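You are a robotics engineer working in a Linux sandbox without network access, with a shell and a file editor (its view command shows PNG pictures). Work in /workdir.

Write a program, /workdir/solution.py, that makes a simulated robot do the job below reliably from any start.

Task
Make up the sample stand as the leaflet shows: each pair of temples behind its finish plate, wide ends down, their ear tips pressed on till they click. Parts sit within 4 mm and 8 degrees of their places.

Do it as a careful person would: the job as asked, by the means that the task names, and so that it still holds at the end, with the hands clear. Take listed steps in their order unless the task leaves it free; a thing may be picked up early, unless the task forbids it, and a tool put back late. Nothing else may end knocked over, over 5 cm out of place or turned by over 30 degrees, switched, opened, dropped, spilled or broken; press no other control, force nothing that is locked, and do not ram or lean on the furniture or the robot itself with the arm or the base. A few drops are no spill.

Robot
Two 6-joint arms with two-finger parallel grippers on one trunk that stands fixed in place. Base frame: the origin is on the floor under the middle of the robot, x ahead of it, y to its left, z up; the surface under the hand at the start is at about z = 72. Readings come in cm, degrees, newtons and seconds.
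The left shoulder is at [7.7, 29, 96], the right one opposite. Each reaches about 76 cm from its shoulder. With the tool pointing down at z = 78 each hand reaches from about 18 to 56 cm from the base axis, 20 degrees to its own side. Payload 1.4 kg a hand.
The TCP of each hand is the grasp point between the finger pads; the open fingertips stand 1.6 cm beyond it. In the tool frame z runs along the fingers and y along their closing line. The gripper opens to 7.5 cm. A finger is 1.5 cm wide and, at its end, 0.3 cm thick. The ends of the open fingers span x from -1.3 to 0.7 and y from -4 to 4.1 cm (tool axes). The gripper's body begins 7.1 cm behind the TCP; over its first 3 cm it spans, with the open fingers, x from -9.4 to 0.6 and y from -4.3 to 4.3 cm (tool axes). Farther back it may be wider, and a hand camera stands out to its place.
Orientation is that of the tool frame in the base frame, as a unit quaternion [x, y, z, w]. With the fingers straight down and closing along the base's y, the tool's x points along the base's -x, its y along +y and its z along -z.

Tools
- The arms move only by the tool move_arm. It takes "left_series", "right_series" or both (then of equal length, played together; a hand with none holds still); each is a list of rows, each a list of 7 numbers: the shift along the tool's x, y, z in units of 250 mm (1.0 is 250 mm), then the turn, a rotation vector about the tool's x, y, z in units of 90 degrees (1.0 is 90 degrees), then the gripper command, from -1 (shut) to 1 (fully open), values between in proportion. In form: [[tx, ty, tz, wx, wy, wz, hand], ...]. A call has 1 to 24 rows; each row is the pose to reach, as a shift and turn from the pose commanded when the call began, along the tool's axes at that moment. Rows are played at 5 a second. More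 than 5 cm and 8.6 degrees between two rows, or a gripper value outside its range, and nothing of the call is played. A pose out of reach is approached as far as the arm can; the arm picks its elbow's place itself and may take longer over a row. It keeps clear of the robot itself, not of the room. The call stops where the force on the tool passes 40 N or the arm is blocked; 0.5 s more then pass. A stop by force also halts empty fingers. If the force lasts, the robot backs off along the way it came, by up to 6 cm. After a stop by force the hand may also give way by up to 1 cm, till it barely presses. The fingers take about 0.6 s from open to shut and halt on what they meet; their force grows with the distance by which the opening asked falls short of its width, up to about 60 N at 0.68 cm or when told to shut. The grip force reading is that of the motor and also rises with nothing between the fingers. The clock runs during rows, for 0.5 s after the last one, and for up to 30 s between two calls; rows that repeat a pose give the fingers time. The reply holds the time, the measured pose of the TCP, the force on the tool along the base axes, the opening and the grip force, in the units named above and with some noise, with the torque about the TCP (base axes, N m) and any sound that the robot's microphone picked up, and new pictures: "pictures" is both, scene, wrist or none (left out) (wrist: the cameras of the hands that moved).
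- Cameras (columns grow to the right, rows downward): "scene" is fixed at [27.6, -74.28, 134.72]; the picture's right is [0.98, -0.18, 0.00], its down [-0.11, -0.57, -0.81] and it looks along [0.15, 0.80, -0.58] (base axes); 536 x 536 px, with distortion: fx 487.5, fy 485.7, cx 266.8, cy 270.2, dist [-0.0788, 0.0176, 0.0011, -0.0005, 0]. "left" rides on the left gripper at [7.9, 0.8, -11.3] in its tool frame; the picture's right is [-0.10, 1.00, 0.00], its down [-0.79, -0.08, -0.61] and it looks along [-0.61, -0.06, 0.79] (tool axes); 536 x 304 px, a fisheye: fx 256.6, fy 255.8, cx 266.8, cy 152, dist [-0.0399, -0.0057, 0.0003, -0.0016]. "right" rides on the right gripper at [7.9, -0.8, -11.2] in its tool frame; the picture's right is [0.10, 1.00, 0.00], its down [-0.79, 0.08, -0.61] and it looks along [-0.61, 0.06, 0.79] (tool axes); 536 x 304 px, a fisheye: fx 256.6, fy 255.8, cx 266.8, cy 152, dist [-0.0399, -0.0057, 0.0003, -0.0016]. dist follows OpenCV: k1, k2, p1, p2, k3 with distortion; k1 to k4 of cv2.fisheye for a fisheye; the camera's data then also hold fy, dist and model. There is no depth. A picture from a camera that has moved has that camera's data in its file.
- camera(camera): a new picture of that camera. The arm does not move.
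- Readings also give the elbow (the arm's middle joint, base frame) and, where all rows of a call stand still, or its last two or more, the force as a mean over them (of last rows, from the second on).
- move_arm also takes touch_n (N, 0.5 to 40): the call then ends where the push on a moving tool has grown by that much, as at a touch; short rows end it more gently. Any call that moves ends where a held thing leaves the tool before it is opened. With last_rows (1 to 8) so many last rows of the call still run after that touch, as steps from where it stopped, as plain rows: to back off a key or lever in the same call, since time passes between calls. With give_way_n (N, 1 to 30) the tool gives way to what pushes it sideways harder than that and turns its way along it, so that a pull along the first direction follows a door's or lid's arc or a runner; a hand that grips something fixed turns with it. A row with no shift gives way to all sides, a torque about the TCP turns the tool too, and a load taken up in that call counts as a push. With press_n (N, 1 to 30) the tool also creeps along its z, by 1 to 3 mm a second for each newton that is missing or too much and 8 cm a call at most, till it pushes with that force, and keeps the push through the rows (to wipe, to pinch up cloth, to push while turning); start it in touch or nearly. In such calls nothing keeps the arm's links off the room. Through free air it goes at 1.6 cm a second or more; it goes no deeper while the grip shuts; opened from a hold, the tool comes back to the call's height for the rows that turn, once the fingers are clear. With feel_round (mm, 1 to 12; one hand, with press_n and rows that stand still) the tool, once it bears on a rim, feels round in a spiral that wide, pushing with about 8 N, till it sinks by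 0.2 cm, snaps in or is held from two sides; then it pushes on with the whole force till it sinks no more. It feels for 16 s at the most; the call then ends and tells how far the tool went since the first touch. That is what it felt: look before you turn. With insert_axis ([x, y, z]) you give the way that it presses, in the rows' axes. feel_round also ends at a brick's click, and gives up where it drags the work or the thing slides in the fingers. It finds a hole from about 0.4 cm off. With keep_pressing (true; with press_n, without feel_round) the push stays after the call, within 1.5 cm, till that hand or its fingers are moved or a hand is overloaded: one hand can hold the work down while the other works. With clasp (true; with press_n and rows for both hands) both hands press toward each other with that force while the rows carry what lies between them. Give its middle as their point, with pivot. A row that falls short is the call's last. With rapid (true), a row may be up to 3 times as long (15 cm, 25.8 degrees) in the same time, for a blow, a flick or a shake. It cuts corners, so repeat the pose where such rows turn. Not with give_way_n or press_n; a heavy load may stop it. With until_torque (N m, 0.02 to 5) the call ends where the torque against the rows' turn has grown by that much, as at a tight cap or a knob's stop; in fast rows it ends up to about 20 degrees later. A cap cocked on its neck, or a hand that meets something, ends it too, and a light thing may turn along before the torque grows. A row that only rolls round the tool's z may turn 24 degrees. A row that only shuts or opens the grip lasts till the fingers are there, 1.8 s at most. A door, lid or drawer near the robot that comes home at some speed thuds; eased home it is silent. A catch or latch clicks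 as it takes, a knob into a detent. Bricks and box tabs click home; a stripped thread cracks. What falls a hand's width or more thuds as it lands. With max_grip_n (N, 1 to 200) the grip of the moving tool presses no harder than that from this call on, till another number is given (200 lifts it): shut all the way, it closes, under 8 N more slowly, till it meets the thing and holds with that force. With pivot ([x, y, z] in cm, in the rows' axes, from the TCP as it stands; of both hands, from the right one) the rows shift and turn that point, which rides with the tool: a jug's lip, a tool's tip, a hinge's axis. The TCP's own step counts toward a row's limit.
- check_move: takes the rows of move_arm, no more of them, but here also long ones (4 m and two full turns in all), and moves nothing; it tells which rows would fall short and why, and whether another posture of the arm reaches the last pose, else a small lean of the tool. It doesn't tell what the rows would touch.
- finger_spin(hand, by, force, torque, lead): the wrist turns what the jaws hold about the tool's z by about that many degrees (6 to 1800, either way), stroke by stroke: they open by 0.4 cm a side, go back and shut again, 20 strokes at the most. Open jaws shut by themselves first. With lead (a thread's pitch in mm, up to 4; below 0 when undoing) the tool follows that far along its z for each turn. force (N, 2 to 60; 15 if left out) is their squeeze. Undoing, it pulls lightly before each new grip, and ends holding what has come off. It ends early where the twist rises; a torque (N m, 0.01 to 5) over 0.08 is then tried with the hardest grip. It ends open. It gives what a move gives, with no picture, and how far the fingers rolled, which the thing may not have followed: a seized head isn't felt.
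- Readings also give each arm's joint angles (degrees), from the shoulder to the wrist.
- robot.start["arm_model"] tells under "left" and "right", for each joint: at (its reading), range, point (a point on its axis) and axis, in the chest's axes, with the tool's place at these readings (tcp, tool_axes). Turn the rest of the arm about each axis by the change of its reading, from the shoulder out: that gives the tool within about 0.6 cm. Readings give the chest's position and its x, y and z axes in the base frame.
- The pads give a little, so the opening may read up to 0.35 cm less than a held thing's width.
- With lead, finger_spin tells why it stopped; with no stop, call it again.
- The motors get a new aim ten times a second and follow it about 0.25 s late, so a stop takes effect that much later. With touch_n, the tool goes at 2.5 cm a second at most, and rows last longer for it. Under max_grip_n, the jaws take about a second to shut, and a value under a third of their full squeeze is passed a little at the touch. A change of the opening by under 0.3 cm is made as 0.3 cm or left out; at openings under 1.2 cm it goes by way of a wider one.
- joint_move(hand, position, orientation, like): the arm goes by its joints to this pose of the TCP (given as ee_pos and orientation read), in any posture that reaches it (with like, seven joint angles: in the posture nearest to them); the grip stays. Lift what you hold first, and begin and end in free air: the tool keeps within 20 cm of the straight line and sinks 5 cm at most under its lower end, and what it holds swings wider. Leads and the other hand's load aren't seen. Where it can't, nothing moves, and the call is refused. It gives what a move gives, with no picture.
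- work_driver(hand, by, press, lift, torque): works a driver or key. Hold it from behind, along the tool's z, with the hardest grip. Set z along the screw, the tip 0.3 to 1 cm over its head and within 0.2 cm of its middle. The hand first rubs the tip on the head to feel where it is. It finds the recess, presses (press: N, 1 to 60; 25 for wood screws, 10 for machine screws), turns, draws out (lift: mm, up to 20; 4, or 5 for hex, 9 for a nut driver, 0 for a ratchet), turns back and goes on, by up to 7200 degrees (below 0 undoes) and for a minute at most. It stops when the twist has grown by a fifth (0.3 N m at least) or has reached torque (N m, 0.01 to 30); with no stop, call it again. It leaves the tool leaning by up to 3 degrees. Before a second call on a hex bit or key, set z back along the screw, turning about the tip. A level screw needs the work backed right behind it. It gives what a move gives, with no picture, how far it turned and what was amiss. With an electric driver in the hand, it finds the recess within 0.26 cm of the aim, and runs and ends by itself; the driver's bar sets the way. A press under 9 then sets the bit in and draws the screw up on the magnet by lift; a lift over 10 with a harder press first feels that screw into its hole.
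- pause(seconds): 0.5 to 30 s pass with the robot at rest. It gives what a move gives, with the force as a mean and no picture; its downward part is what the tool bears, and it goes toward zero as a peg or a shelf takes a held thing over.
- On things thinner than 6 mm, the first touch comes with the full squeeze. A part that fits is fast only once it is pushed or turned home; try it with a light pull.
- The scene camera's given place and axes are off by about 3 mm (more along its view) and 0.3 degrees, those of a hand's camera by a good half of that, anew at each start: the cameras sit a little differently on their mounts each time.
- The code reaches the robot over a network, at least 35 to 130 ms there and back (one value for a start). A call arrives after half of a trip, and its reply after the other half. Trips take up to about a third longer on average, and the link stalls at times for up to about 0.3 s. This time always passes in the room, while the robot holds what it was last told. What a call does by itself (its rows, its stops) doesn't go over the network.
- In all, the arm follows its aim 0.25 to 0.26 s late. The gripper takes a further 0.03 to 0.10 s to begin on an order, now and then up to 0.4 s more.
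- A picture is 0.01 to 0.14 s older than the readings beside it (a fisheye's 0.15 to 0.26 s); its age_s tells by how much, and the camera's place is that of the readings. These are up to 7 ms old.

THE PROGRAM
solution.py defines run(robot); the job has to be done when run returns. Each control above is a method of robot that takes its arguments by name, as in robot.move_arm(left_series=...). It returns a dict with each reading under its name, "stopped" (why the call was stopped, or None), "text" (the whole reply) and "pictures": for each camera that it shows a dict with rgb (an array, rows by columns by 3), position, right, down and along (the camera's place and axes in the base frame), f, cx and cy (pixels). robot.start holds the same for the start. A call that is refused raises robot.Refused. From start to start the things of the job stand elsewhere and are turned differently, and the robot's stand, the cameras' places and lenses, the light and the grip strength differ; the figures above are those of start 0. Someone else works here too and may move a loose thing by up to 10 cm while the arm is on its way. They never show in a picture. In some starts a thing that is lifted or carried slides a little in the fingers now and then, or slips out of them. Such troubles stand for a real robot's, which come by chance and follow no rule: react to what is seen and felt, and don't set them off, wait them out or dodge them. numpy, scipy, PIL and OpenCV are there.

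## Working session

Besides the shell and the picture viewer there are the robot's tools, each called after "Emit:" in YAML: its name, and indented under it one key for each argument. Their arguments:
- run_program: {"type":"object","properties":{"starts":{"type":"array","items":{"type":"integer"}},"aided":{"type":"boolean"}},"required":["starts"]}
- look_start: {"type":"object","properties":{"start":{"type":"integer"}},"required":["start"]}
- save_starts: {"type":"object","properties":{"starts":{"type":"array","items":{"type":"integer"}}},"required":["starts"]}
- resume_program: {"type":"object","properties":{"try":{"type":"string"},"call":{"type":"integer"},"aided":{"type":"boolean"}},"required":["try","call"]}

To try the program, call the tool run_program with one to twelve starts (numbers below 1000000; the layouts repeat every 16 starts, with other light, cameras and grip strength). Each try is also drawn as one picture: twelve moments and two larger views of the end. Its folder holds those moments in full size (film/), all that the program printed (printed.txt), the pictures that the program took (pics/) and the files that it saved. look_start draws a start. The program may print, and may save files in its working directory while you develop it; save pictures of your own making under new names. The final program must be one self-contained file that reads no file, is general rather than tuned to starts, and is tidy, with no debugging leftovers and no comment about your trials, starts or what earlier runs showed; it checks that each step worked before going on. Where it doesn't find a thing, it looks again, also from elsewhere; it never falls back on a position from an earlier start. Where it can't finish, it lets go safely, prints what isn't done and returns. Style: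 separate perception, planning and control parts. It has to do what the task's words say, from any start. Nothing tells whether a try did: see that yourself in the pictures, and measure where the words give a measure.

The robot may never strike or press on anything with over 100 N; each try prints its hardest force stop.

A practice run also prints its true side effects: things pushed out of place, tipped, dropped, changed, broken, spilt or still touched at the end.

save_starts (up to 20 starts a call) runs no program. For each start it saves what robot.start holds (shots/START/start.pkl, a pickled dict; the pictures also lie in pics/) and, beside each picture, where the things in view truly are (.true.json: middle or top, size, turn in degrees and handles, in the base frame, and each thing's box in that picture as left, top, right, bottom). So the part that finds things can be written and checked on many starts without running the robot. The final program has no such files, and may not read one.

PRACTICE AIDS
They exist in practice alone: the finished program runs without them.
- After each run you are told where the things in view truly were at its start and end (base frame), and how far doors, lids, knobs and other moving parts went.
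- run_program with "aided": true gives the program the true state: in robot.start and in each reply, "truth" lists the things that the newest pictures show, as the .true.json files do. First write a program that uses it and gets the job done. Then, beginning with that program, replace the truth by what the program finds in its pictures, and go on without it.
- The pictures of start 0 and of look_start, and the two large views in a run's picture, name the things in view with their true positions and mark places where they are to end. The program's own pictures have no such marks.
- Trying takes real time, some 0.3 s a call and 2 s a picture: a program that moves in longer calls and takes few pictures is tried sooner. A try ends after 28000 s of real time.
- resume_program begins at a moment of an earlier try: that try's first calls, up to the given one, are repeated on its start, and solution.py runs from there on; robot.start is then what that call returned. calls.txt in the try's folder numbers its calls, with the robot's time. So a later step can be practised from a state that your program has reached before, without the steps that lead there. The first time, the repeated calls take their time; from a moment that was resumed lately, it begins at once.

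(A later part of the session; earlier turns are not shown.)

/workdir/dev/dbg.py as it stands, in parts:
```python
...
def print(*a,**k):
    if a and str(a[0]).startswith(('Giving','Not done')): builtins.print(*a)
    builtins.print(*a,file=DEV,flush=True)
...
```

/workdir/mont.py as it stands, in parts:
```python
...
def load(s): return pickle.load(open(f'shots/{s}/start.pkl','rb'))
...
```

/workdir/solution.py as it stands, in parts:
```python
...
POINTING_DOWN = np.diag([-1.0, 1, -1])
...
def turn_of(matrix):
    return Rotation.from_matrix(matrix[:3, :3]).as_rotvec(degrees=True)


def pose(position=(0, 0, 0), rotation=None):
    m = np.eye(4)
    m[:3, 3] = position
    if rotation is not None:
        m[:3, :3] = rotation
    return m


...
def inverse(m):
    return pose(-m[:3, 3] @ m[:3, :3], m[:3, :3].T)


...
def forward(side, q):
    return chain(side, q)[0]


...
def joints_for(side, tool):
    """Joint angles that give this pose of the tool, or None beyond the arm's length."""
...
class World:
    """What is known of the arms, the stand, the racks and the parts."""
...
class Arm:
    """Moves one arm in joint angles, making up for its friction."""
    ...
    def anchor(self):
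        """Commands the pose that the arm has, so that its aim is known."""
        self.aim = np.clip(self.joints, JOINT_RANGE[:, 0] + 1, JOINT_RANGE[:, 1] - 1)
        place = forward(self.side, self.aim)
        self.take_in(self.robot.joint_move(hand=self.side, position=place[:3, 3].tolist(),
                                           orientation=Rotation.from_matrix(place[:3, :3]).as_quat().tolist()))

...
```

```bash
cd /workdir; ls runs; cat runs/022_start0/dev.txt | cut -c1-190 | head -150; grep END runs/022*/dev.txt
```

```text
002_start9
003_start1
004_start1
006_start1
007_start1
007_start17
008_start17
009_start11
009_start2
009_start22
009_start25
009_start31
009_start8
010_start2
011_start2
012_start19
012_start3
012_start4
013_start2
013_start3
014_start3
015_start3
016_start3
017_start3
018_start11
018_start21
018_start22
018_start25
018_start26
018_start4
019_start0
019_start2
019_start21
019_start22
020_start0
020_start2
020_start21
020_start22
021_start0
022_start0
022_start2
022_start21
022_start22
[4 4s] locate left stand True [ 51.54   1.67 -89.7 ]
[4 4s] locate left temple rack True [ 44.7   27.29 -71.6 ]
[4 4s] locate left ear tip rack True [ 34.36 -23.94 -61.22]
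[4 4s] locate left plate rack True [ 55.38 -25.98 -88.56]
[4 4s] locate left leaflet True [ 66.05  -5.32 -89.33]
[6 11s] locate right stand True [ 53.11   1.72 -87.11]
  6 r sta 60,54/514 tem 52,47/180 ear 79,63/88 pla 59,56/153 | mv [-1.3 -0.2 -5.3]  
  8 l sta 48,47/483 tem 60,57/180 pla 21,18/77 | mv [-6.8 -1.6 -3.1]  
[8 18s] inspected temple rack [ 44.19  27.66 -66.78] nickel copper black gold gold black copper nickel
  10 r sta 54,46/263 tem 39,37/174 ear 70,67/141 pla 61,51/66 | mv [ 1.5 -0.4 -1.2]  
[10 21s] inspected ear tip rack [ 38.   -23.89 -55.93] green blue brown green red brown blue red
  12 r sta 55,49/441 pla 71,58/130 | mv [-2.7 -0.6  0.2]  
[12 25s] inspected plate rack [ 59.2  -24.42 -83.93] nickel gold black copper
  15 l sta 60,57/362 ear 50,41/163 pla 48,33/90 | mv [1.3 4.  0.5]  
[15 31s] inspected stand [ 53.36   2.58 -84.93] 
  18 r sta 58,53/376 tem 47,42/183 pla 67,63/47 | mv [ 2.  -0.2 -0.5]  
[18 40s] inspected stand [ 53.43   2.6  -84.9 ] 
[18 40s] PICK nickel temple left hand, yaw 90, pitch 32, depth 4.2
  21 l sta 61,58/216 tem 89,89/35 | mv [ 2.  -3.2  2.8] 27/12 86/17 92/33 T-e [ 0.1 -0.5  0. ] tilt 2(2) z 73.2
  24 l sta 59,55/220 tem 88,88/35 | mv [0.5 1.2 0. ] 21/12 85/20 94/33 T-e [ 0.1 -0.5  0. ] tilt 2(2) z 73.2
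  26 l sta 54,49/284 tem 84,86/58 | mv [-2.1  0.9  0.3] - T-e [0.7 0.4 0. ] tilt 2(2) z 73.2
  29 l sta 54,49/239 tem 89,85/38 | mv [ 0.7 -0.2 -0.1] 21/25 T-e [ 0.4 -0.1  0.8] tilt 2(2) z 77.2
[29 62s] picked w 0.30 off [-0.01  0.01  0.07] [0.01 0.11 0.21]
[29 62s] PLACE nickel temple stand [-2.   2.6  2. ] nickel
  33 l sta 75,71/195 pla 57,56/86 | mv [ 1.3  3.2 -1.8] 69/40 T-e [-0.4 -3.9  1.2] tilt 0(0) z 77.9
  34 r sta 54,50/453 tem 42,42/157 | mv [ 0.9 -0.1  0.4] 61/24 T-e [-0.2 -2.1 -1.4] tilt 0(1) z 77.9
  36 l sta 66,60/234 tem 19,19/5 pla 60,58/84 | mv [ 0.6  1.  -0. ] 62/38 T-e [ 0.4 -1.3 -1.7] tilt 1(0) z 76.6
  37 r sta 54,50/453 tem 41,40/156 | mv [-0.   0.  -0.1] 55/24 T-e [ 0.5 -0.7 -1.3] tilt 1(1) z 76.6
  41 l sta 63,56/264 tem 13,13/9 pla 59,58/81 | mv [ 0.   0.1 -0. ] 62/39 T-e [ 0.1 -1.2 -1.5] tilt 1(1) z 76.1
  42 r sta 53,50/451 tem 42,41/156 | mv [-0.   0.1 -0. ] 29/24 T-e [ 0.2 -1.1 -1.6] tilt 1(1) z 76.1
  45 l sta 63,57/264 tem 23,23/10 pla 59,57/77 | mv [ 0.1  0.1 -0. ] 59/39 T-e [ 0.4 -1.5 -1.8] tilt 1(1) z 76.1
  46 r sta 54,50/451 tem 43,42/156 | mv [ 0.1 -0.   0. ] 39/24 T-e [ 0.3 -1.8 -1.8] tilt 1(1) z 76.1
   hover (0, 0) gap [-0.37  1.22 -0.26  0.3  -0.06 -0.54] foot [0.18 0.18 0.48]
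  48 l sta 59,53/295 tem 20,20/12 pla 60,58/76 | mv [-0.1  0.1  0.4] 59/37 T-e [ 0.4 -1.  -1.6] tilt 0(1) z 75.4
  49 r sta 54,51/450 tem 45,44/156 | mv [-0.1  0.  -0.1] 38/22 T-e [ 0.4 -0.9 -1.6] tilt 0(1) z 75.4
  51 l sta 59,52/298 tem 23,23/12 pla 60,59/75 | mv [ 0.1 -0.2  0.4] 61/35 T-e [ 0.4 -1.  -2. ] tilt 0(1) z 75.1
  52 r sta 54,51/450 tem 43,43/156 | mv [ 0.  -0.   0.1] 36/21 T-e [ 0.4 -0.8 -2. ] tilt 0(1) z 75.1
   dip True foot [ 0.04  0.06 -0.5 ]
  54 l sta 57,51/305 tem 11,11/12 pla 57,55/78 | mv [-0.1  0.3 -0.2] 50/31 T-e [-0.2 -1.2 -1.7] tilt 1(0) z 74.1
  55 r sta 54,51/450 tem 43,42/156 | mv [-0.  -0.1 -0.1] 26/17 T-e [-0.2 -0.9 -1.7] tilt 1(0) z 74.1
   home foot [-0.04  0.11 -1.53]
  58 l sta 78,73/175 pla 61,60/90 | mv [-0.5  0.5 -0.7] 40/34 T-e [0.4 0.1 0.1] tilt 3(2) z 74.0
[58 99s] placed [ 2.35 -0.33  0.54] cpu 14
[58 99s] PICK nickel temple left hand, yaw 90, pitch 28, depth 2.6
  61 l sta 54,52/293 tem 76,61/83 | mv [ 1.9 -1.4  3.4] 49/33 85/9 24/33 T-e [1.  1.2 0. ] tilt 2(1) z 73.2
  65 l sta 55,53/289 tem 68,51/113 | mv [ 0.   0.5 -0.1] 48/33 86/8 39/33 T-e [0.8 1.2 0. ] tilt 2(1) z 73.2
  67 l sta 50,47/273 tem 72,61/153 | mv [ 0.2  0.6 -1.1] 54/33 T-e [ 1.   1.5 -0. ] tilt 2(1) z 73.2
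  70 l sta 55,52/296 tem 74,58/101 | mv [0.1 0.2 0.6] 62/32 T-e [ 1.2  0.7 -0.3] tilt 2(2) z 77.3
[70 121s] picked w 0.21 off [-0.08 -0.01 -0.17] [ 0.43  0.76 -0.28]
[70 121s] PLACE nickel temple stand [-5.2  2.6  2. ] nickel
  73 l sta 74,69/197 pla 57,56/85 | mv [ 1.2  1.6 -1.6] 63/38 T-e [ 0.9 -1.7  1.3] tilt 1(1) z 77.8
  74 r sta 53,50/383 tem 41,40/166 | mv [-0.   0.6 -0.2] 62/30 T-e [ 1.  -1.1  0. ] tilt 1(0) z 77.8
  76 l sta 70,65/215 pla 58,57/77 | mv [ 0.5  0.9 -0.1] 51/38 T-e [ 0.5 -1.3 -0.5] tilt 0(0) z 76.5
  77 r sta 54,50/383 tem 41,40/166 | mv [ 0. -0. -0.] 56/30 T-e [ 0.5 -1.3 -0.8] tilt 0(0) z 76.5
  81 l sta 69,64/224 pla 60,59/82 | mv [ 0.1  0.4 -0.1] 46/38 T-e [ 0.2 -1.6 -1. ] tilt 0(1) z 76.2
  82 r sta 53,49/383 tem 42,40/166 | mv [ 0.2 -0.   0. ] 51/30 T-e [ 0.2 -1.6 -0.9] tilt 0(1) z 76.2
  84 l sta 70,65/216 pla 59,57/75 | mv [0.1 0.4 0.2] 49/37 T-e [ 0.2 -1.4 -0.3] tilt 0(1) z 76.3
  85 r sta 54,50/384 tem 41,40/166 | mv [ 0.  -0.1  0. ] 49/30 T-e [ 0.2 -1.4 -0.4] tilt 0(1) z 76.3
   hover (0, 0) gap [-0.05  0.43 -0.47  0.13 -0.22 -0.17] foot [0.15 0.2  0.54]
  87 l sta 63,57/259 tem 82,82/12 pla 62,60/74 | mv [0.3 0.1 0.4] 44/37 T-e [ 0.8 -1.5 -0.9] tilt 0(1) z 75.6
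  88 r sta 55,52/383 tem 40,39/167 | mv [0.1 0.  0.1] 43/29 T-e [ 0.8 -1.6 -1. ] tilt 0(1) z 75.6
  90 l sta 62,56/273 tem 79,79/14 pla 62,60/68 | mv [ 0.1  0.1 -0.1] 44/35 T-e [ 0.  -1.9 -0.3] tilt 1(1) z 75.1
  91 r sta 56,52/383 tem 40,39/167 | mv [-0.  -0.1 -0. ] 41/27 T-e [ 0.  -2.  -0.3] tilt 1(1) z 75.1
   dip True foot [-0.01  0.09 -0.67]
  93 l sta 59,53/298 tem 69,69/18 pla 62,62/65 | mv [ 0.2  0.3 -0. ] 40/30 T-e [ 0.4 -1.4 -0.8] tilt 1(0) z 74.0
  94 r sta 55,51/383 tem 40,39/167 | mv [-0.1  0.   0. ] 35/22 T-e [ 0.4 -1.2 -0.7] tilt 1(0) z 74.0
   home foot [-0.03  0.1  -1.73]
  97 l sta 73,68/207 pla 59,58/82 | mv [-0.2  0.6 -0.6] 50/34 T-e [0.7 1.2 0. ] tilt 0(1) z 74.0
[97 151s] placed [ 0.59 -0.44  0.06] cpu 20
[97 151s] PICK gold temple left hand, yaw 90, pitch 24, depth 2.6
  100 l sta 58,54/252 tem 92,92/45 | mv [ 0.7 -1.8  1.5] 93/13 91/33 54/19 T-e [0.3 0.4 0. ] tilt 2(3) z 73.2
  102 l sta 57,53/257 tem 92,92/52 | mv [ 0.   0.5 -0.3] 93/12 93/33 72/25 T-e [0.4 0.5 0. ] tilt 2(3) z 73.2
  104 l sta 52,49/240 tem 85,75/70 | mv [ 0.2 -0.4 -0.1] 90/7 T-e [0.4 0.5 0. ] tilt 2(2) z 73.2
  107 l sta 58,54/268 tem 92,91/50 | mv [-0.2  0.4  0.3] 58/30 T-e [ 0.1  1.  -0.2] tilt 2(2) z 77.3
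[107 169s] picked w 0.21 off [ 0.11 -0.03 -0.1 ] [ 0.02  0.84 -0.46]
[107 169s] PLACE gold temple stand [-9.2  2.6  2. ] gold
  110 l sta 69,64/221 pla 62,63/68 | mv [ 1.3  2.2 -1.1] 53/41 T-e [ 0.2 -1.8  1.3] tilt 1(1) z 77.9
  111 r sta 54,50/328 tem 41,39/174 | mv [-0.  -0.4 -0.4] 49/31 T-e [ 0.2 -1.2 -0.2] tilt 1(1) z 77.9
  113 l sta 64,59/259 pla 60,60/69 | mv [ 0.4 -0.  -0.4] 58/41 T-e [-0.  -0.9  0.1] tilt 0(1) z 76.6
  114 r sta 54,50/326 tem 41,39/175 | mv [ 0.  -0.2  0. ] 54/31 T-e [-0.1 -1.1 -0. ] tilt 0(1) z 76.6
  117 l sta 63,58/271 pla 63,62/70 | mv [ 0.  -0.1 -0.3] 57/41 T-e [-0.5 -0.5  0.4] tilt 0(0) z 76.3
  118 r sta 55,51/326 tem 42,40/175 | mv [-0.  -0.1  0. ] 56/31 T-e [-0.5 -0.6  0.1] tilt 0(0) z 76.3
   hover (0, 0) gap [ 0.34  1.   -0.31 -0.11 -0.19  0.08] foot [0.15 0.17 0.49]
  120 l sta 61,56/300 pla 65,64/68 | mv [ 0.1 -0.2  0.3] 54/40 T-e [-0.  -0.4 -0. ] tilt 1(1) z 75.6
  121 r sta 55,50/326 tem 41,40/175 | mv [-0.1  0.   0.1] 58/31 T-e [-0.1 -0.6  0.1] tilt 1(1) z 75.6
  123 l sta 60,55/301 pla 63,63/64 | mv [0.2 0.2 0. ] 58/37 T-e [-0.6 -0.   0.6] tilt 1(1) z 75.0
  124 r sta 54,50/326 tem 41,40/175 | mv [0.1 0.1 0. ] 60/28 T-e [-0.6 -0.1  0.6] tilt 1(1) z 75.0
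   dip True foot [ 0.    0.05 -0.86]
  126 l sta 59,54/306 tem 84,84/23 pla 54,47/62 | mv [-0.   0.  -0.2] 52/33 T-e [-0.3 -0.4  0.5] tilt 0(0) z 74.0
  127 r sta 54,50/326 tem 42,41/174 | mv [-0.   0.1 -0.1] 64/24 T-e [-0.3 -0.4  0.5] tilt 0(0) z 74.0
   home foot [ 0.    0.05 -1.85]
  130 l sta 67,62/247 pla 58,58/71 | mv [-0.1  0.4 -0.6] 61/34 T-e [-0.3  0.2  0. ] tilt 1(1) z 74.0
[130 195s] placed [ 1.28 -0.07 -0.13] cpu 25
[130 195s] PICK gold temple left hand, yaw 90, pitch 24, depth 2.6
  133 l sta 55,52/371 tem 80,68/82 | mv [-0.5  0.7  0.9] 86/33 92/33 80/33 T-e [0.5 1.  0. ] tilt 2(3) z 73.2
  137 l sta 55,52/375 tem 69,53/115 | mv [-0.1  0.3 -0.2] 75/33 94/33 82/33 T-e [0.5 1.  0. ] tilt 2(3) z 73.2
  139 l sta 53,48/349 tem 74,66/159 | mv [ 0.2  0.9 -0.4] 71/33 T-e [0.7 1.2 0. ] tilt 2(3) z 73.2
  142 l sta 55,51/370 tem 75,60/97 | mv [-0.   0.4  0.3] 62/40 T-e [ 1.5 -0.1 -0.2] tilt 2(3) z 77.3
[142 213s] picked w 0.21 off [-0.11  0.02 -0.13] [ 0.03 -0.15  0.1 ]
[142 213s] PLACE gold temple stand [-12.4   2.6   2. ] gold
  145 l sta 64,59/249 pla 64,65/60 | mv [ 1.1  0.6 -1.7] 64/41 T-e [-0.5 -1.   1. ] tilt 1(1) z 77.8
  146 r sta 55,50/283 tem 41,40/177 | mv [-0.4 -0.5 -0.1] 46/31 T-e [-0.5 -0.5 -0.1] tilt 1(1) z 77.8
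  148 l sta 62,57/274 pla 59,58/58 | mv [ 0.  -1.1 -0.3] 60/41 T-e [-0.7 -0.5  0.9] tilt 0(0) z 76.7
  149 r sta 55,50/281 tem 41,40/178 | mv [-0.2 -0.   0.1] 50/31 T-e [-0.7 -0.5  0.2] tilt 0(0) z 76.7
  151 l sta 62,57/266 pla 61,59/56 | mv [-0.   0.1 -0.2] 57/41 T-e [-0.8 -0.5  0.4] tilt 0(0) z 76.5
  152 r sta 55,50/282 tem 41,40/178 | mv [-0.1 -0.1  0. ] 47/31 T-e [-0.8 -0.5 -0.1] tilt 0(0) z 76.5
   hover (0, 0) gap [ 0.55  0.38 -1.01 -0.23 -0.15 -0.09] foot [0.15 0.26 0.71]
  154 l sta 60,55/289 pla 51,44/56 | mv [ 0.4 -0.1  0.3] 59/40 T-e [-0.4 -0.7 -0.7] tilt 1(1) z 75.6
  155 r sta 54,49/281 tem 41,40/178 | mv [-0.1  0.1  0.1] 55/30 T-e [-0.4 -1.  -0.6] tilt 1(1) z 75.6
  157 l sta 59,55/290 pla 60,55/39 | mv [-0.2  0.4 -0.2] 55/37 T-e [-1.2 -0.3  0.2] tilt 1(1) z 74.9
  158 r sta 54,49/280 tem 41,40/178 | mv [-0.1  0.1  0.1] 51/27 T-e [-1.2 -0.5  0.3] tilt 1(1) z 74.9
   dip True foot [ 0.03  0.09 -0.83]
  160 l sta 58,53/301 tem 63,63/9 pla 62,57/38 | mv [ 0.1 -0.4 -0.4] 55/33 T-e [-1.  -0.8 -0.2] tilt 0(0) z 74.0
  161 r sta 54,49/281 tem 40,40/178 | mv [-0.1  0.1 -0. ] 56/23 T-e [-1.  -0.9 -0.2] tilt 0(0) z 74.0
   home foot [ 0.06  0.1  -1.78]
  164 l sta 63,58/269 pla 63,63/62 | mv [ 0.4  0.2 -0.4] 62/34 T-e [-0.7  0.3  0. ] tilt 0(0) z 74.0
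[164 237s] placed [ 0.32  0.12 -0.35] cpu 29
[164 237s] PICK brown ear tip left hand, yaw 0, pitch 36, depth 2.2
  168 l sta 66,29/60 ear 74,81/59 pla 55,53/148 | mv [ 0.  -0.6 -3.8] 63/6 60/17 81/16 T-e [-0.8  0.4  0. ] tilt 0(0) z 73.2
  170 l sta 65,34/64 ear 72,81/60 pla 57,56/148 | mv [-0.1 -0.2 -0.2] 67/6 73/17 83/17 T-e [-0.6  0.9  0. ] tilt 0(0) z 73.2
  172 l sta 63,76/54 ear 61,35/83 pla 47,43/148 | mv [-1.2 -0.3  0.1] - T-e [-1.   1.4  0. ] tilt 0(0) z 73.2
  177 l sta 62,77/57 ear 62,38/82 pla 50,44/148 | mv [ 0.1  0.2 -0.2] - T-e [-1.2  1.6  0. ] tilt 0(0) z 73.2
  180 l sta 68,38/64 ear 73,80/61 pla 54,53/148 | mv [-0.5 -0.1 -0.1] 49/17 T-e [-1.   1.6 -0.5] tilt 0(1) z 76.0
[180 264s] picked w 0.63 off [ 0.14 -0.01  0.08] [ 0.02 -0.24  0.69]
[180 264s] PLACE brown ear tip stand [0.   0.   7.95] brown
  185 l sta 74,72/214 ear 48,47/173 pla 50,42/65 | mv [-0.7  2.1  2.5] 51/22 T-e [-0.3  0.3  3.1] tilt 0(3) z 86.4
  186 r sta 59,52/246 tem 53,51/198 | mv [-1.4  2.  -0.9] 78/16 77/34 91/34 T-e [-0.3  0.2  1.1] tilt 0(1) z 86.4
  190 l sta 73,71/223 ear 45,42/173 pla 56,42/59 | mv [ 0.3  1.7 -0.7] 53/22 - 95/21 T-e [-0.  -0.3  2.5] tilt 2(0) z 85.3
  191 r sta 59,52/246 tem 53,52/198 | mv [ 0.  -0.3  0.3] 87/15 78/34 91/34 T-e [-0.6 -0.6  0.8] tilt 2(1) z 85.3
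  197 l sta 77,76/206 ear 40,35/174 pla 51,35/68 | mv [-0.5  1.  -1.7] 54/22 - 88/21 T-e [-1.1  0.2  1.4] tilt 1(1) z 84.7
  198 r sta 59,51/248 tem 53,52/198 | mv [ 0.1 -0.3  0.3] 82/15 78/34 93/33 T-e [-1.3  0.2  1.4] tilt 1(1) z 84.7
  203 l sta 74,73/220 ear 45,43/174 pla 57,35/61 | mv [ 0.4  1.  -0.6] 51/22 - 92/21 T-e [0.  0.1 2.6] tilt 1(1) z 85.0
  204 r sta 59,52/250 tem 53,52/198 | mv [ 0.1 -0.1 -0.1] 86/15 79/34 91/34 T-e [-0.2 -0.3  1. ] tilt 1(1) z 85.0
   hover (0, 0) gap [-1.45 -0.33 -0.64 -0.51  0.19  0.4 ] foot [0.03 0.22 0.6 ]
  206 l sta 77,76/213 ear 44,39/174 pla 51,39/61 | mv [-0.   0.5 -0.5] 48/20 - 86/22 T-e [-0.8  0.2  1.8] tilt 2(2) z 83.9
  207 r sta 58,51/251 tem 54,52/198 | mv [-0.  -0.1  0.1] 79/13 78/34 94/31 T-e [-1.2  0.2  1.8] tilt 2(2) z 83.9
   dip True foot [ 0.01 -0.04 -0.58]
  209 l sta 74,73/230 ear 43,36/174 pla 62,46/57 | mv [-0.1 -0.1 -0.2] 44/16 - 91/23 T-e [-0.4 -0.1  1.8] tilt 1(0) z 82.9
  210 r sta 59,51/252 tem 53,52/198 | mv [ 0.  -0.1  0.1] 78/9 79/34 93/27 T-e [-1.1 -0.1  1.7] tilt 1(1) z 82.9
[213 312s] press 12
[215 315s] press 15
   heard snap call 216
  220 l sta 75,73/230 ear 44,41/173 pla 59,44/98 | mv [-0.2  1.5 -0.8] 6/13 18/10 T-e [ 0.6  3.8 -3.5] tilt 2(1) z 81.6
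[220 321s] placed [ 0.04 -0.01  0.02] cpu 34
[220 321s] PICK brown ear tip left hand, yaw 0, pitch 40, depth 2.2
  225 l sta 75,89/38 ear 70,77/51 pla 59,58/147 | mv [-0.3 -0.8  0.5] 51/5 82/8 - T-e [-1.5  1.   0. ] tilt 0(0) z 73.2
  228 l sta 73,90/44 ear 66,73/54 pla 58,57/147 | mv [-0.7  0.1 -0.2] 56/5 84/11 61/6 T-e [-1.3  0.9  0. ] tilt 0(0) z 73.2
  230 l sta 73,82/45 ear 69,76/72 pla 48,41/147 | mv [ 0.6 -0.1 -0.4] - T-e [-1.3  1.1  0. ] tilt 0(0) z 73.2
  233 l sta 75,89/45 ear 72,79/57 pla 59,58/147 | mv [-0.7 -0.1  0. ] 47/14 T-e [-0.7  1.2  0.1] tilt 1(1) z 75.7
[233 346s] picked w 0.63 off [ 0.2  -0.04  0.03] [ 0.1   0.36 -0.32]
runs/022_start0/dev.txt:[619 876s] END cpu 69
runs/022_start2/dev.txt:[722 903s] END cpu 69
runs/022_start21/dev.txt:[766 928s] END cpu 52
runs/022_start22/dev.txt:[223 346s] END cpu 33
```

```bash
cd /workdir; cat t17.py t16.py cl.py ov.py off.py t15.py; cat dev/layouts.py; ls dev; du -sh runs; df -h /workdir
```

```text
import numpy as np;np.set_printoptions(precision=2,suppress=True,linewidth=200)
R=np.load('/tmp/follow.npy');lead,miss,want,q=R[:,3:9],R[:,9:15],R[:,15:21],R[:,21:27];re,rf,rt,w,dz=R[:,27:].T
free=(w>1.2)|(dz>.5)|(np.abs(want).max(1)>10)
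for j in range(6):
    for k in range(int(R[:,0].max())+1):
      for h in (0,1):
        m=free&(np.abs(lead[:,j])>.2)&(R[:,0]==k)&(R[:,1]==h)
        if m.sum()<12: continue
        d=np.sign(lead[m,j]);y=miss[m,j]-lead[m,j];x=(rt[m]-50)/10 if j<2 else (rt[m]-re[m]-33)/10 if j==2 else (rt[m]-rf[m]-6)/10
        F=np.c_[-d,-d*x,1+0*d,x];W=np.ones(len(y))
        for _ in range(5): c=np.linalg.lstsq(F*W[:,None],y*W,rcond=None)[0];e=y-F@c;W=1/np.sqrt(1+(e/.2)**2)
        print('J',j+1,'run',k,'lr'[h],m.sum(),'lag,slope,sag,slope',c,'mad %.2f (was %.2f)'%(1.48*np.median(np.abs(e)),1.48*np.median(np.abs(miss[m,j]))))
from cl import *
SAG=np.array([0,.18,.18,0,0,0]);rows=[]
names=sys.argv[1:]
for k,name in enumerate(names):
    for n,h,q0,A,q1,r in calls(name):
        if A is None or len(A)<7 or r['stopped'] or 'reach' in r['text']: continue
        if np.abs(A[-2]-A[-3]).max()>.01 or np.abs(A[-1]-A[-2]).max()<.1: continue
        lead=A[-2]-A[-1];goal=A[-1]+SAG;T=forward(h,q1);w=r[h+'_grip_width']
        _,p,_=chain(h,q1);rr=lambda x:np.linalg.norm((x-shoulder(h))[:2])
        rows.append(np.r_[k,h=='right',n,lead,q1-goal,goal-q0,q1,rr(p[2]),rr(p[3]),rr(T[:3,3]),w,T[2,3]-forward(h,q0)[2,3]])
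R=np.array(rows);np.save('/tmp/follow.npy',R);print(R.shape)
"""print control calls: python cl.py run a b"""
import sys,glob
from ld import *
for _f in ('10_geometry',): exec(open('/workdir/src/%s.py'%_f).read())
def exact(side,r):
    read=pose(r[side+'_ee_pos'],Rotation.from_quat(r[side+'_orientation']).as_matrix());q=np.delete(r[side+'_joint angles'],2)
    T=forward(side,q);gap=np.r_[read[:3,3]-T[:3,3],turn_of(read@inverse(T))];w=np.array([60]*3+[12]*3)
    return q+np.linalg.lstsq(np.vstack([w[:,None]*jacobian(side,q,T[:3,3]),20*np.eye(6)]),np.r_[w*gap,np.zeros(6)],rcond=None)[0]
def calls(name):
    n=-1;cmd={};q={}
    for e in rlog(name):
        if e['call']=='event': continue
        n+=1;r=e['r']
        if e['call']=='camera': yield n,e['kw']['camera'],None,None,None,r;continue
        for h in SIDES:
            new=exact(h,r)
            if e['call']=='joint_move' and e['kw']['hand']==h: cmd[h]=pose(e['kw']['position'],Rotation.from_quat(e['kw']['orientation']).as_matrix())
            if h+'_series' in e['kw']:
                Ts=[cmd[h]@pose(np.array(x[:3])*25,turn(np.array(x[3:6])*90)) for x in e['kw'][h+'_series']];cmd[h]=Ts[-1]
                A=[joints_for(h,T) for T in Ts]
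                if r['stopped']: cmd[h]=forward(h,new)
                if all(a is not None for a in A): yield n,h,q[h],np.array(A),new,r
            q[h]=new
if __name__=='__main__':
    a,b=map(int,sys.argv[2:4])
    for n,h,q0,A,q1,r in calls(sys.argv[1]):
        if a<=n<=b:
            if A is None: print(n,h[0],'pic');continue
            want=A[-1]+[0,.18,.18,0,0,0]-q0
            print(n,h[0],'%2d'%len(A),'want',want,'got',q1-q0,'miss',q1-q0-want, q1.round() if len(A)>6 else '')
import sys,glob,cv2,numpy as np
from ld import mont
# ov.py run:n,n run:n ... -> v/a.png (central crops)
ims=[];lab=[];full='-f' in sys.argv
for a in sys.argv[1:]:
    if a[0]=='-': continue
    r,ns=a.split(':');d=(glob.glob('/workdir/runs/'+r)+glob.glob('/workdir/runs/'+r+'*'))[0]
    for n in ns.split(','):
        im=cv2.imread(d+'/o%04d.jpg'%int(n))[...,::-1]
        ims.append(np.ascontiguousarray(im if full else im[60:,290:790]));lab.append(r[-7:]+':'+n)
mont(ims,2 if full else 3 if len(ims)!=4 else 4,'a.png',.75 if full else 1,lab)
"""offline replay of the filter events of a run"""
import os;os.environ['OMP_NUM_THREADS']='1';os.environ['OPENBLAS_NUM_THREADS']='1'
import glob,sys,pickle,time
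from ld import *
for _f in sorted(glob.glob('/workdir/src/*.py'))+['/workdir/dev/layouts.py']: exec(compile(open(_f).read(),_f,'exec'))
_s=open('/workdir/dev/dbg.py').read();exec(_s[_s.index('def overlay'):_s.index('REC=None')])
def replay(name,upto=10**9,on_move=None):
    """yields (n,W,pic,subjects,support,reply,T0) after each track"""
    W=World();F=W.belief.frames;pic=None;last=None;n=-1;arms={}
    class R: pass
    def dec(x):
        if x[0]=='F': return F[x[1]]
        if x[0]=='S':
            for s in W.seats:
                if s.frame is F[x[2]] and np.allclose(s.local[:2,3],x[3][:2]): return s
            return Seat(TIP,F[x[2]],x[3],x[4],x[5])
        return {'P':lambda:pic,'W':lambda:W,'B':lambda:W.belief,'L':lambda:[dec(y) for y in x[1]],'V':lambda:x[1]}[x[0]]()
    for e in rlog(name):
        if e['call']!='event':
            n+=1;last=e['r']
            if n>upto: return
            if n==0: R.start=last;arms={h:Arm(R,W,h) for h in SIDES}
            for h in SIDES:
                if h+'_series' in e['kw'] or e['kw'].get('hand')==h:
                    arms[h].take_in(last)
                    if on_move: on_move(n,h,W,e)
            continue
        for f,k in zip(W.fixtures,e['known']): f.known=k
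        a=[dec(x) for x in e['a']]
        if e['name']=='receive': pic=W.receive(a[1],last['pictures'][a[1]]);continue
        fn=getattr(globals()[e['cls']],e['name']) if e['cls'] else globals()[e['name']]
        T0=W.tools[pic.name].world if pic else None
        try: r=fn(*a,**e['k'])
        except Trouble as t: r=t
        if e['name']=='track': yield n,W,pic,(a[2] if len(a)>2 else []),r,last,T0
def err(r,part,W):
    c=apply(part.world,[0,0,part.kind.length/2]);T=[t for t in r.get('truth',[]) if part.colour in t['name'] and part.kind.name in t['name']]
    if not T: return None
    S=[t for t in r['truth'] if t['name']=='sample stand']
    if S: c=c+np.array(S[0]['centre'])-W.stand.world[:3,3]-1.9*Z
    t=min(T,key=lambda t:np.linalg.norm(c-t['centre']))
    return np.array(t['centre'])-c
from cl import *
for name in sys.argv[1:]:
    for n,h,q0,A,q1,r in calls(name):
        if A is None: continue
        far=np.abs(A-q1).max(1)
        if r['stopped'] or 'short' in r['text'] or 'out of reach' in r['text'] or (np.abs(q1-q0).max()<3 and far.max()>4):
            T=forward(h,q1);D=[inverse(T)@forward(h,a) for a in A]
            print(name[-7:],n,h[0],r['stopped'] and r['stopped'][:18],r.get('heard'),'cm',np.array([np.linalg.norm(d[:3,3]) for d in D]).round(1)[-8:],'deg %.0f'%max(np.linalg.norm(turn_of(d)) for d in D),'dq',(A[-1]-q1).round(1),'mv',(q1-q0).round(1))
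            if 'reach' in r['text']: print('    ',[l for l in r['text'].split('\n') if 'reach' in l],r['right_joint angles'],r['left_joint angles'])
LAYOUTS=[{'stand': (53.5, 2.6, -85.0), 'temple': (44.19, 27.78, -67.0), 'tip': (37.94, -23.8, -56.0), 'plate': (59.17, -24.4, -84.0)}, {'stand': (48.6, 8.2, -96.0), 'temple': (45.18, 32.15, -77.0), 'tip': (34.58, -14.51, -97.0), 'plate': (53.85, -16.47, -56.0)}, {'stand': (47.5, 1.9, -78.0), 'temple': (49.31, 26.84, -85.0), 'tip': (45.3, -22.41, -82.0), 'plate': (58.6, -23.4, -109.0)}, {'stand': (52.1, 5.8, -90.0), 'temple': (49.48, 31.65, -85.0), 'tip': (40.75, -19.09, -98.0), 'plate': (53.83, -18.8, -114.0)}, {'stand': (52.0, -3.5, -103.0), 'temple': (47.23, 21.5, -121.0), 'tip': (43.49, -29.15, -113.0), 'plate': (62.2, -28.32, -84.0)}, {'stand': (64.0, 3.4, -85.0), 'temple': (48.96, 20.24, -75.0), 'tip': (44.35, -18.66, -98.0), 'plate': (66.25, -22.05, -115.0)}, {'stand': (41.4, 1.5, 163.0), 'temple': (49.1, 24.3, -94.0), 'tip': (37.58, -17.27, -78.0), 'plate': (51.1, -18.5, -90.0)}, {'stand': (61.1, 1.8, -89.0), 'temple': (41.81, 26.77, -93.0), 'tip': (49.46, -12.74, -95.0), 'plate': (62.15, -23.4, -73.0)}, {'stand': (63.2, -2.8, -85.0), 'temple': (49.7, 21.1, -86.0), 'tip': (47.91, -17.8, -67.0), 'plate': (65.85, -29.55, -71.0)}, {'stand': (51.6, 12.2, 52.0), 'temple': (57.53, 36.65, -104.0), 'tip': (46.49, -12.51, -103.0), 'plate': (63.15, -12.7, -77.0)}, {'stand': (48.1, 7.1, -47.0), 'temple': (49.14, 33.1, -106.0), 'tip': (40.16, -17.87, -118.0), 'plate': (56.15, -16.5, -88.0)}, {'stand': (43.9, -3.6, -83.0), 'temple': (38.25, 23.06, -101.0), 'tip': (28.29, -18.79, -61.0), 'plate': (46.0, -29.25, -92.0)}, {'stand': (53.0, 3.5, -85.0), 'temple': (39.84, 25.32, -96.0), 'tip': (46.18, -23.38, -86.0), 'plate': (59.3, -23.4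, -90.0)}, {'stand': (54.7, 11.6, -107.0), 'temple': (54.0, 35.45, -91.0), 'tip': (49.31, -14.97, -97.0), 'plate': (61.55, -12.43, -98.0)}, {'stand': (50.3, 2.8, -82.0), 'temple': (56.48, 27.4, -116.0), 'tip': (45.12, -24.12, -99.0), 'plate': (56.2, -25.4, -90.0)}, {'stand': (63.7, 2.1, -93.0), 'temple': (53.44, 27.34, -83.0), 'tip': (44.16, -20.6, -95.0), 'plate': (60.2, -22.28, -102.0)}]
base.py
dbg.py
e1.py
e10.py
e2.py
e3.py
e4.py
e5.py
e6.py
e7.py
e8.py
e9.py
hand0.py
kin.py
layouts.py
mode.py
2.2G	runs
Filesystem      Size  Used Avail Use% Mounted on
/dev/vda        252G  3.7G   78G   5% /
```

View /workdir/start0/pics/000_scene.png

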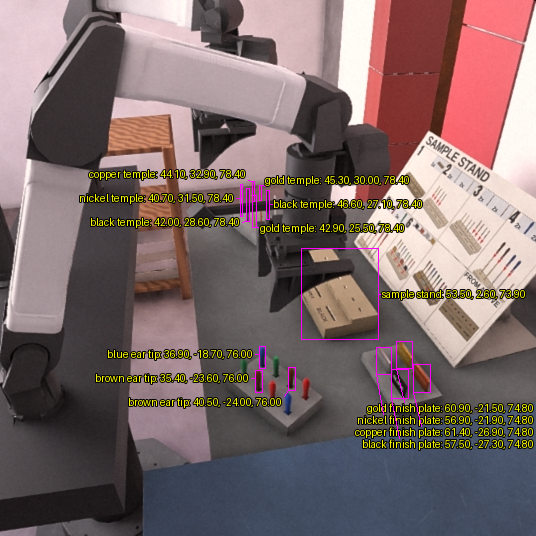

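```bash
cd /workdir; sed -n 150,420p runs/022_start0/dev.txt | grep -v '^  [0-9]' | cut -c1-170; ls runs/022_start0 | grep -v '^o0'; ls start0 start0/pics; cat shots/0/pics/*scene*.true.json | head -c 2500
```

```text
[233 346s] picked w 0.63 off [ 0.2  -0.04  0.03] [ 0.1   0.36 -0.32]
[233 346s] PLACE brown ear tip stand [0.   0.   7.95] brown
   hover (0, 0) gap [-0.3  -0.63 -0.02 -0.76  0.51  0.64] foot [0.   0.13 0.42]
   dip True foot [-0.04 -0.04 -0.33]
[269 394s] press 12
   heard snap call 270
[274 401s] placed [0.73 0.26 0.  ] cpu 38
[274 401s] PICK blue ear tip left hand, yaw 0, pitch 36, depth 2.2
[290 429s] picked w 0.63 off [ 0.21 -0.    0.01] [0.47 1.47 1.05]
[290 429s] PLACE blue ear tip stand [0.   0.   7.95] blue
   hover (0, 0) gap [-0.09  0.73 -0.51 -0.3  -0.24 -0.28] foot [0.08 0.12 0.56]
   dip True foot [-0.05 -0.13 -0.51]
[316 466s] press 12
   heard snap call 317
[321 473s] placed [0.53 0.17 0.  ] cpu 43
[321 473s] PICK blue ear tip right hand, yaw 90, pitch 40, depth 2.2
[338 497s] picked w 0.87 off [-0.02 -0.07 -0.08] [ 0.93  0.18 -0.65]
[338 497s] PLACE blue ear tip stand [0.   0.   7.95] blue
   hover (0, 0) gap [ 1.18 -0.48  0.41  0.29 -0.26  0.55] foot [-0.05 -0.01  0.28]
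   dip True foot [ 0.04 -0.12 -0.66]
[376 553s] press 12
[378 556s] press 15
   heard snap call 379
Trying again: stopped in row 7 (right hand): the arm was blocked; the commanded pose is now the measured one
[383 565s] PLACE blue ear tip stand [0.   0.   7.95] blue
Trying again: the right hand does not reach that far
[426 616s] PLACE blue ear tip ear tip rack [-4.8  2.   1.2] None
   hover (0, 0) gap [-44.05 -51.57 -12.65  -1.42   4.27  -0.16] foot [-0.22  5.89  4.78]
   dip False foot [-0.68 10.03  1.48]
   hover (0, 0) gap [ 1.25 -0.55 -0.69 -0.   -0.14 -0.1 ] foot [0.12 0.38 0.62]
   dip False foot [-0.19 -0.33 -0.6 ]
   hover (0, 0.17) gap [ 0.21 -0.7   0.15 -0.13 -0.05 -0.11] foot [0.08 0.44 0.36]
   dip False foot [-0.2  -0.22 -0.74]
   hover (0, -0.17) gap [ 0.17 -0.2   0.15  0.02 -0.27  0.04] foot [0.1  0.08 0.36]
   dip False foot [-0.12 -0.43 -0.59]
Trying again: the blue ear tip did not go in
[545 790s] PLACE blue ear tip ear tip rack [-4.8  2.   1.2] None
   hover (0, 0) gap [-0.52  0.08  0.26 -0.2  -0.23  0.08] foot [0.12 0.25 0.33]
   dip False foot [-0.17 -0.46 -0.8 ]
   hover (0, 0) gap [-0.73  0.34 -0.83 -0.17 -0.12  0.05] foot [0.22 0.46 0.66]
   dip False foot [-0.16 -0.47 -0.77]
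   hover (0, 0.17) gap [ 0.13 -0.39  0.6  -0.24 -0.07 -0.21] foot [0.05 0.35 0.22]
   dip False foot [-0.23 -0.37 -0.89]
   hover (0, -0.17) gap [ 0.45 -0.63  0.08 -0.11 -0.31  0.01] foot [0.07 0.1  0.38]
   dip False foot [-0.24 -0.67 -0.82]
Trying again: the blue ear tip did not go in
Giving up: too many attempts failed
[619 876s] END cpu 69
calls.txt
dev.txt
film
film.png
log.pkl
pics
printed.txt
solution.py
start0:
pics

start0/pics:
000_left.json
000_left.png
000_right.json
000_right.png
000_scene.json
000_scene.png
{"time_s": 0.0, "things": [{"name": "sample stand", "centre": [53.5, 2.6, 73.9], "size": [29.2, 10.4, 3.8], "yaw": -85.0, "tilt": 0, "foot_top_z": [72.0, 75.8], "box": [301, 248, 378, 339]}, {"name": "gold finish plate", "centre": [60.9, -21.5, 74.8], "size": [4.0, 0.3, 3.2], "yaw": -84.0, "tilt": 0, "foot_top_z": [73.2, 76.4], "box": [396, 341, 412, 368]}, {"name": "gold temple", "centre": [45.3, 30.0, 78.4], "size": [0.6, 0.2, 10.4], "yaw": -67.0, "tilt": 2, "foot_top_z": [73.2, 83.6], "box": [259, 185, 261, 200]}, {"name": "gold temple", "centre": [42.9, 25.5, 78.4], "size": [0.6, 0.2, 10.4], "yaw": -67.0, "tilt": 2, "foot_top_z": [73.2, 83.6], "box": [252, 195, 256, 227]}, {"name": "nickel finish plate", "centre": [56.9, -21.9, 74.8], "size": [4.0, 0.3, 3.2], "yaw": -84.0, "tilt": 0, "foot_top_z": [73.2, 76.4], "box": [376, 347, 391, 374]}, {"name": "nickel temple", "centre": [40.7, 31.5, 78.4], "size": [0.6, 0.2, 10.4], "yaw": -67.0, "tilt": 2, "foot_top_z": [73.2, 83.6], "box": [240, 184, 242, 216]}, {"name": "nickel temple", "centre": [47.8, 24.1, 78.4], "size": [0.6, 0.2, 10.4], "yaw": -67.0, "tilt": 2, "foot_top_z": [73.2, 83.6]}, {"name": "copper finish plate", "centre": [61.4, -26.9, 74.8], "size": [4.0, 0.3, 3.2], "yaw": -84.0, "tilt": 0, "foot_top_z":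 [73.2, 76.4], "box": [413, 364, 430, 392]}, {"name": "copper temple", "centre": [44.1, 22.5, 78.4], "size": [0.6, 0.2, 10.4], "yaw": -67.0, "tilt": 2, "foot_top_z": [73.2, 83.6]}, {"name": "copper temple", "centre": [44.1, 32.9, 78.4], "size": [0.6, 0.2, 10.4], "yaw": -67.0, "tilt": 2, "foot_top_z": [73.2, 83.6], "box": [252, 181, 254, 201]}, {"name": "black finish plate", "centre": [57.5, -27.3, 74.8], "size": [4.0, 0.3, 3.2], "yaw": -84.0, "tilt": 0, "foot_top_z": [73.2, 76.4], "box": [391, 369, 408, 398]}, {"name": "black temple", "centre": [46.6, 27.1, 78.4], "size": [0.6, 0.2, 10.4], "yaw": -67.0, "tilt": 2, "foot_top_z": [73.2, 83.6], "box": [266, 190, 269, 219]}, {"name": "black temple", "centre": [42.0, 28.6, 78.4], "size": [0.6, 0.2, 10.4], "yaw": -67.0, "tilt": 2, "foot_top_z": [73.2, 83.6], "box": [246, 188, 249, 221]}, {"name": "brown ear tip", "centre": [35.4, -23.6, 76.0], "size": [1.0, 0.7, 5.6], "yaw": -56.0, "tilt": 0, "foot_top_z": [73.2, 78.8], "box": [255, 370, 262, 392]}, {"name": "brown ear tip", "centre": [40.5, -24.0, 76.0], "size": [1.0, 0.7, 5.6], "yaw": -56.0, "tilt": 0, "foot_top_z": [73.2, 78.8], "box": [288, 367, 295, 390]}, {"name": "blue ear tip", "centre": [36.9, 
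```

```bash
cd /workdir; python t16.py 022_start0 022_start2/ 022_start21 022_start22 2>&1 | tail -1; python t17.py; cat ld.py; python - <<'E'
import json,numpy as np
d=json.load(open('/workdir/start0/pics/000_scene.json'));print(d)
c=d.get('camera',d)
R=np.column_stack([c['right'],c['down'],c['along']]);p=np.array(c['position'])
for px in [(135,165),(136,500),(0,515),(105,160)]:
    v=R@np.array([(px[0]-266.8)/487.5,(px[1]-270)/485.7,1])
    print(px,[(p+v*(z-p[2])/v[2]).round(1) for z in (85,89.3)])
E
```

```text
(501, 32)
J 1 run 0 l 31 lag,slope,sag,slope [ 0.38 -0.01 -0.01  0.05] mad 0.07 (was 0.12)
J 1 run 0 r 26 lag,slope,sag,slope [ 0.39 -0.02  0.03  0.02] mad 0.06 (was 0.14)
J 1 run 1 l 22 lag,slope,sag,slope [ 0.3  -0.05 -0.04 -0.01] mad 0.07 (was 0.08)
J 1 run 1 r 24 lag,slope,sag,slope [ 0.45  0.06 -0.    0.04] mad 0.11 (was 0.17)
J 1 run 2 l 27 lag,slope,sag,slope [ 0.4  -0.03  0.04 -0.01] mad 0.10 (was 0.13)
J 1 run 2 r 15 lag,slope,sag,slope [ 0.35 -0.04  0.05 -0.04] mad 0.11 (was 0.11)
J 1 run 3 l 17 lag,slope,sag,slope [ 0.3   0.03 -0.05 -0.07] mad 0.07 (was 0.07)
J 2 run 0 l 49 lag,slope,sag,slope [1.49 0.25 0.03 0.02] mad 0.12 (was 0.31)
J 2 run 0 r 60 lag,slope,sag,slope [ 1.63 -0.25 -0.28  0.46] mad 0.19 (was 0.84)
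J 2 run 1 l 39 lag,slope,sag,slope [1.52 0.23 0.13 0.1 ] mad 0.24 (was 0.35)
J 2 run 1 r 34 lag,slope,sag,slope [ 1.54  0.31 -0.04  0.01] mad 0.33 (was 0.48)
J 2 run 2 l 42 lag,slope,sag,slope [1.44 0.29 0.04 0.01] mad 0.28 (was 0.44)
J 2 run 2 r 22 lag,slope,sag,slope [ 1.35  0.02 -0.22 -0.01] mad 0.28 (was 0.41)
J 2 run 3 l 26 lag,slope,sag,slope [ 1.59  0.36 -0.04 -0.09] mad 0.27 (was 0.35)
J 2 run 3 r 14 lag,slope,sag,slope [2.58 0.75 0.99 0.47] mad 0.16 (was 0.29)
J 3 run 0 l 49 lag,slope,sag,slope [0.83 0.17 0.06 0.14] mad 0.34 (was 0.28)
J 3 run 0 r 35 lag,slope,sag,slope [ 0.85  0.12 -0.03  0.07] mad 0.16 (was 0.17)
J 3 run 1 l 39 lag,slope,sag,slope [0.94 0.31 0.15 0.11] mad 0.35 (was 0.45)
J 3 run 1 r 34 lag,slope,sag,slope [0.86 0.1  0.04 0.11] mad 0.34 (was 0.28)
J 3 run 2 l 46 lag,slope,sag,slope [ 0.94 -0.26 -0.17 -0.18] mad 0.54 (was 0.55)
J 3 run 2 r 22 lag,slope,sag,slope [ 0.63 -0.23  0.35 -0.25] mad 0.44 (was 0.89)
J 3 run 3 l 30 lag,slope,sag,slope [ 1.08  0.19 -0.07  0.03] mad 0.40 (was 0.42)
J 3 run 3 r 15 lag,slope,sag,slope [ 1.22  0.87  0.04 -0.19] mad 0.18 (was 0.26)
J 4 run 0 l 49 lag,slope,sag,slope [ 0.73  0.18 -0.09  0.06] mad 0.25 (was 0.30)
J 4 run 0 r 61 lag,slope,sag,slope [ 2.36  2.4  -1.57 -2.11] mad 0.67 (was 0.61)
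J 4 run 1 l 39 lag,slope,sag,slope [ 0.8   0.34 -0.11 -0.16] mad 0.32 (was 0.41)
J 4 run 1 r 34 lag,slope,sag,slope [ 0.92  0.27  0.01 -0.07] mad 0.25 (was 0.35)
J 4 run 2 l 46 lag,slope,sag,slope [ 0.92  0.14  0.31 -0.15] mad 0.33 (was 0.50)
J 4 run 2 r 22 lag,slope,sag,slope [ 0.63 -0.   -0.17  0.03] mad 0.30 (was 0.65)
J 4 run 3 l 30 lag,slope,sag,slope [0.73 0.18 0.08 0.3 ] mad 0.40 (was 0.34)
J 4 run 3 r 15 lag,slope,sag,slope [0.56 0.26 0.13 0.3 ] mad 0.23 (was 0.62)
J 5 run 0 l 30 lag,slope,sag,slope [ 0.83  0.01 -0.02 -0.02] mad 0.13 (was 0.29)
J 5 run 0 r 44 lag,slope,sag,slope [ 1.6   1.17 -0.69 -1.16] mad 0.31 (was 5.38)
J 5 run 1 l 22 lag,slope,sag,slope [ 0.7  -0.06 -0.04 -0.02] mad 0.07 (was 0.13)
J 5 run 1 r 23 lag,slope,sag,slope [ 0.62  0.11 -0.02 -0.1 ] mad 0.18 (was 0.25)
J 5 run 2 l 27 lag,slope,sag,slope [ 0.79  0.01 -0.08 -0.05] mad 0.20 (was 0.17)
J 5 run 2 r 15 lag,slope,sag,slope [0.8  0.02 0.14 0.17] mad 0.11 (was 0.22)
J 5 run 3 l 17 lag,slope,sag,slope [ 0.84  0.01  0.01 -0.13] mad 0.09 (was 0.23)
J 6 run 0 l 27 lag,slope,sag,slope [ 0.68 -0.01 -0.05 -0.03] mad 0.13 (was 0.15)
J 6 run 0 r 45 lag,slope,sag,slope [1.22 0.48 0.5  0.5 ] mad 0.18 (was 2.98)
J 6 run 1 l 22 lag,slope,sag,slope [ 0.69 -0.02 -0.    0.09] mad 0.10 (was 0.21)
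J 6 run 1 r 22 lag,slope,sag,slope [ 0.5  -0.02 -0.04  0.04] mad 0.10 (was 0.18)
J 6 run 2 l 24 lag,slope,sag,slope [ 0.58  0.16  0.05 -0.08] mad 0.08 (was 0.21)
J 6 run 2 r 16 lag,slope,sag,slope [0.6  0.18 0.02 0.01] mad 0.14 (was 0.19)
J 6 run 3 l 17 lag,slope,sag,slope [ 0.7   0.07 -0.06 -0.1 ] mad 0.20 (was 0.24)
import pickle,numpy as np,cv2,glob
np.set_printoptions(precision=2,suppress=True,linewidth=200)
def log(n):
    return pickle.load(open((glob.glob(f'/workdir/runs/{n}/log.pkl')+glob.glob(f'/workdir/runs/{n}*/log.pkl'))[0],'rb'))
def pics(L):
    return [(e['tag'],c,p,e) for e in L for c,p in (e['r'].get('pictures') or {}).items()]
def mont(ims,cols,path,z=1,labels=None):
    ims=[cv2.resize(i,None,fx=z,fy=z,interpolation=cv2.INTER_CUBIC) if z!=1 else i.copy() for i in ims]
    if labels:
        for i,l in zip(ims,labels): cv2.putText(i,str(l),(4,16),0,0.55,(255,255,0),1,cv2.LINE_AA)
    h=max(i.shape[0] for i in ims);w=max(i.shape[1] for i in ims)
    ims=[np.pad(i,((0,h-i.shape[0]),(0,w-i.shape[1]),(0,0))) for i in ims]
    while len(ims)%cols: ims.append(np.zeros_like(ims[0]))
    cv2.imwrite('/workdir/v/'+path,np.vstack([np.hstack(ims[i:i+cols]) for i in range(0,len(ims),cols)])[...,::-1])
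def rlog(n):
    f=open((glob.glob(f'/workdir/runs/{n}/log.pkl')+glob.glob(f'/workdir/runs/{n}*/log.pkl'))[0],'rb')
    while True:
        try: yield pickle.load(f)
        except EOFError: return
{'position': [27.6, -74.28, 134.72], 'right': [0.9831, -0.1833, 0.0], 'down': [-0.1066, -0.5715, -0.8136], 'along': [0.1491, 0.7999, -0.5814], 'f': 487.5, 'cx': 266.8, 'cy': 270.2, 'fy': 485.7, 'dist': [-0.0788, 0.0176, 0.0011, -0.0005, 0], 'model': 'radial', 'age_s': 0.103}
(135, 165) [array([16.1, 45. , 85. ]), array([17.1, 34.7, 89.3])]
(136, 500) [array([ 19.1, -44.5,  85. ]), array([ 19.8, -47.1,  89.3])]
(0, 515) [array([  5.4, -43.6,  85. ]), array([  7.3, -46.3,  89.3])]
(105, 160) [array([ 8.4, 49.7, 85. ]), array([10.1, 39. , 89.3])]
```

```bash
cd /workdir; cat > dev/e11.py <<'E'
def run(robot):
    W=World();arm=Arm(robot,W,'right');arm.anchor();T0=forward('right',arm.aim)
    def ok(T):
        m=inverse(T0)@T
        r=robot.check_move(right_series=[np.r_[m[:3,3]/25,turn_of(m)/90,1].tolist()])
        return r['text']
    first=True
    for y in (-5,-20,-42):
      for z in (76,79,82,88,92):
        lo,hi=14,36
        def T(x): return pose((x,y,z),POINTING_DOWN)
        for _ in range(6):
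            mid=(lo+hi)/2;t=ok(T(mid))
            if first or ('body' in t and first is None): print(t);first=None if first else False
            if 'body' in t or 'robot' in t: lo=mid
            else: hi=mid
        print(y,z,round(hi,1),joints_for('right',T(hi)).round(),repr(ok(T(hi))[:100]))
E
cat src/10*.py src/2*.py src/30*.py src/40*.py dev/e11.py > solution.py
```

```text
(no output)
```

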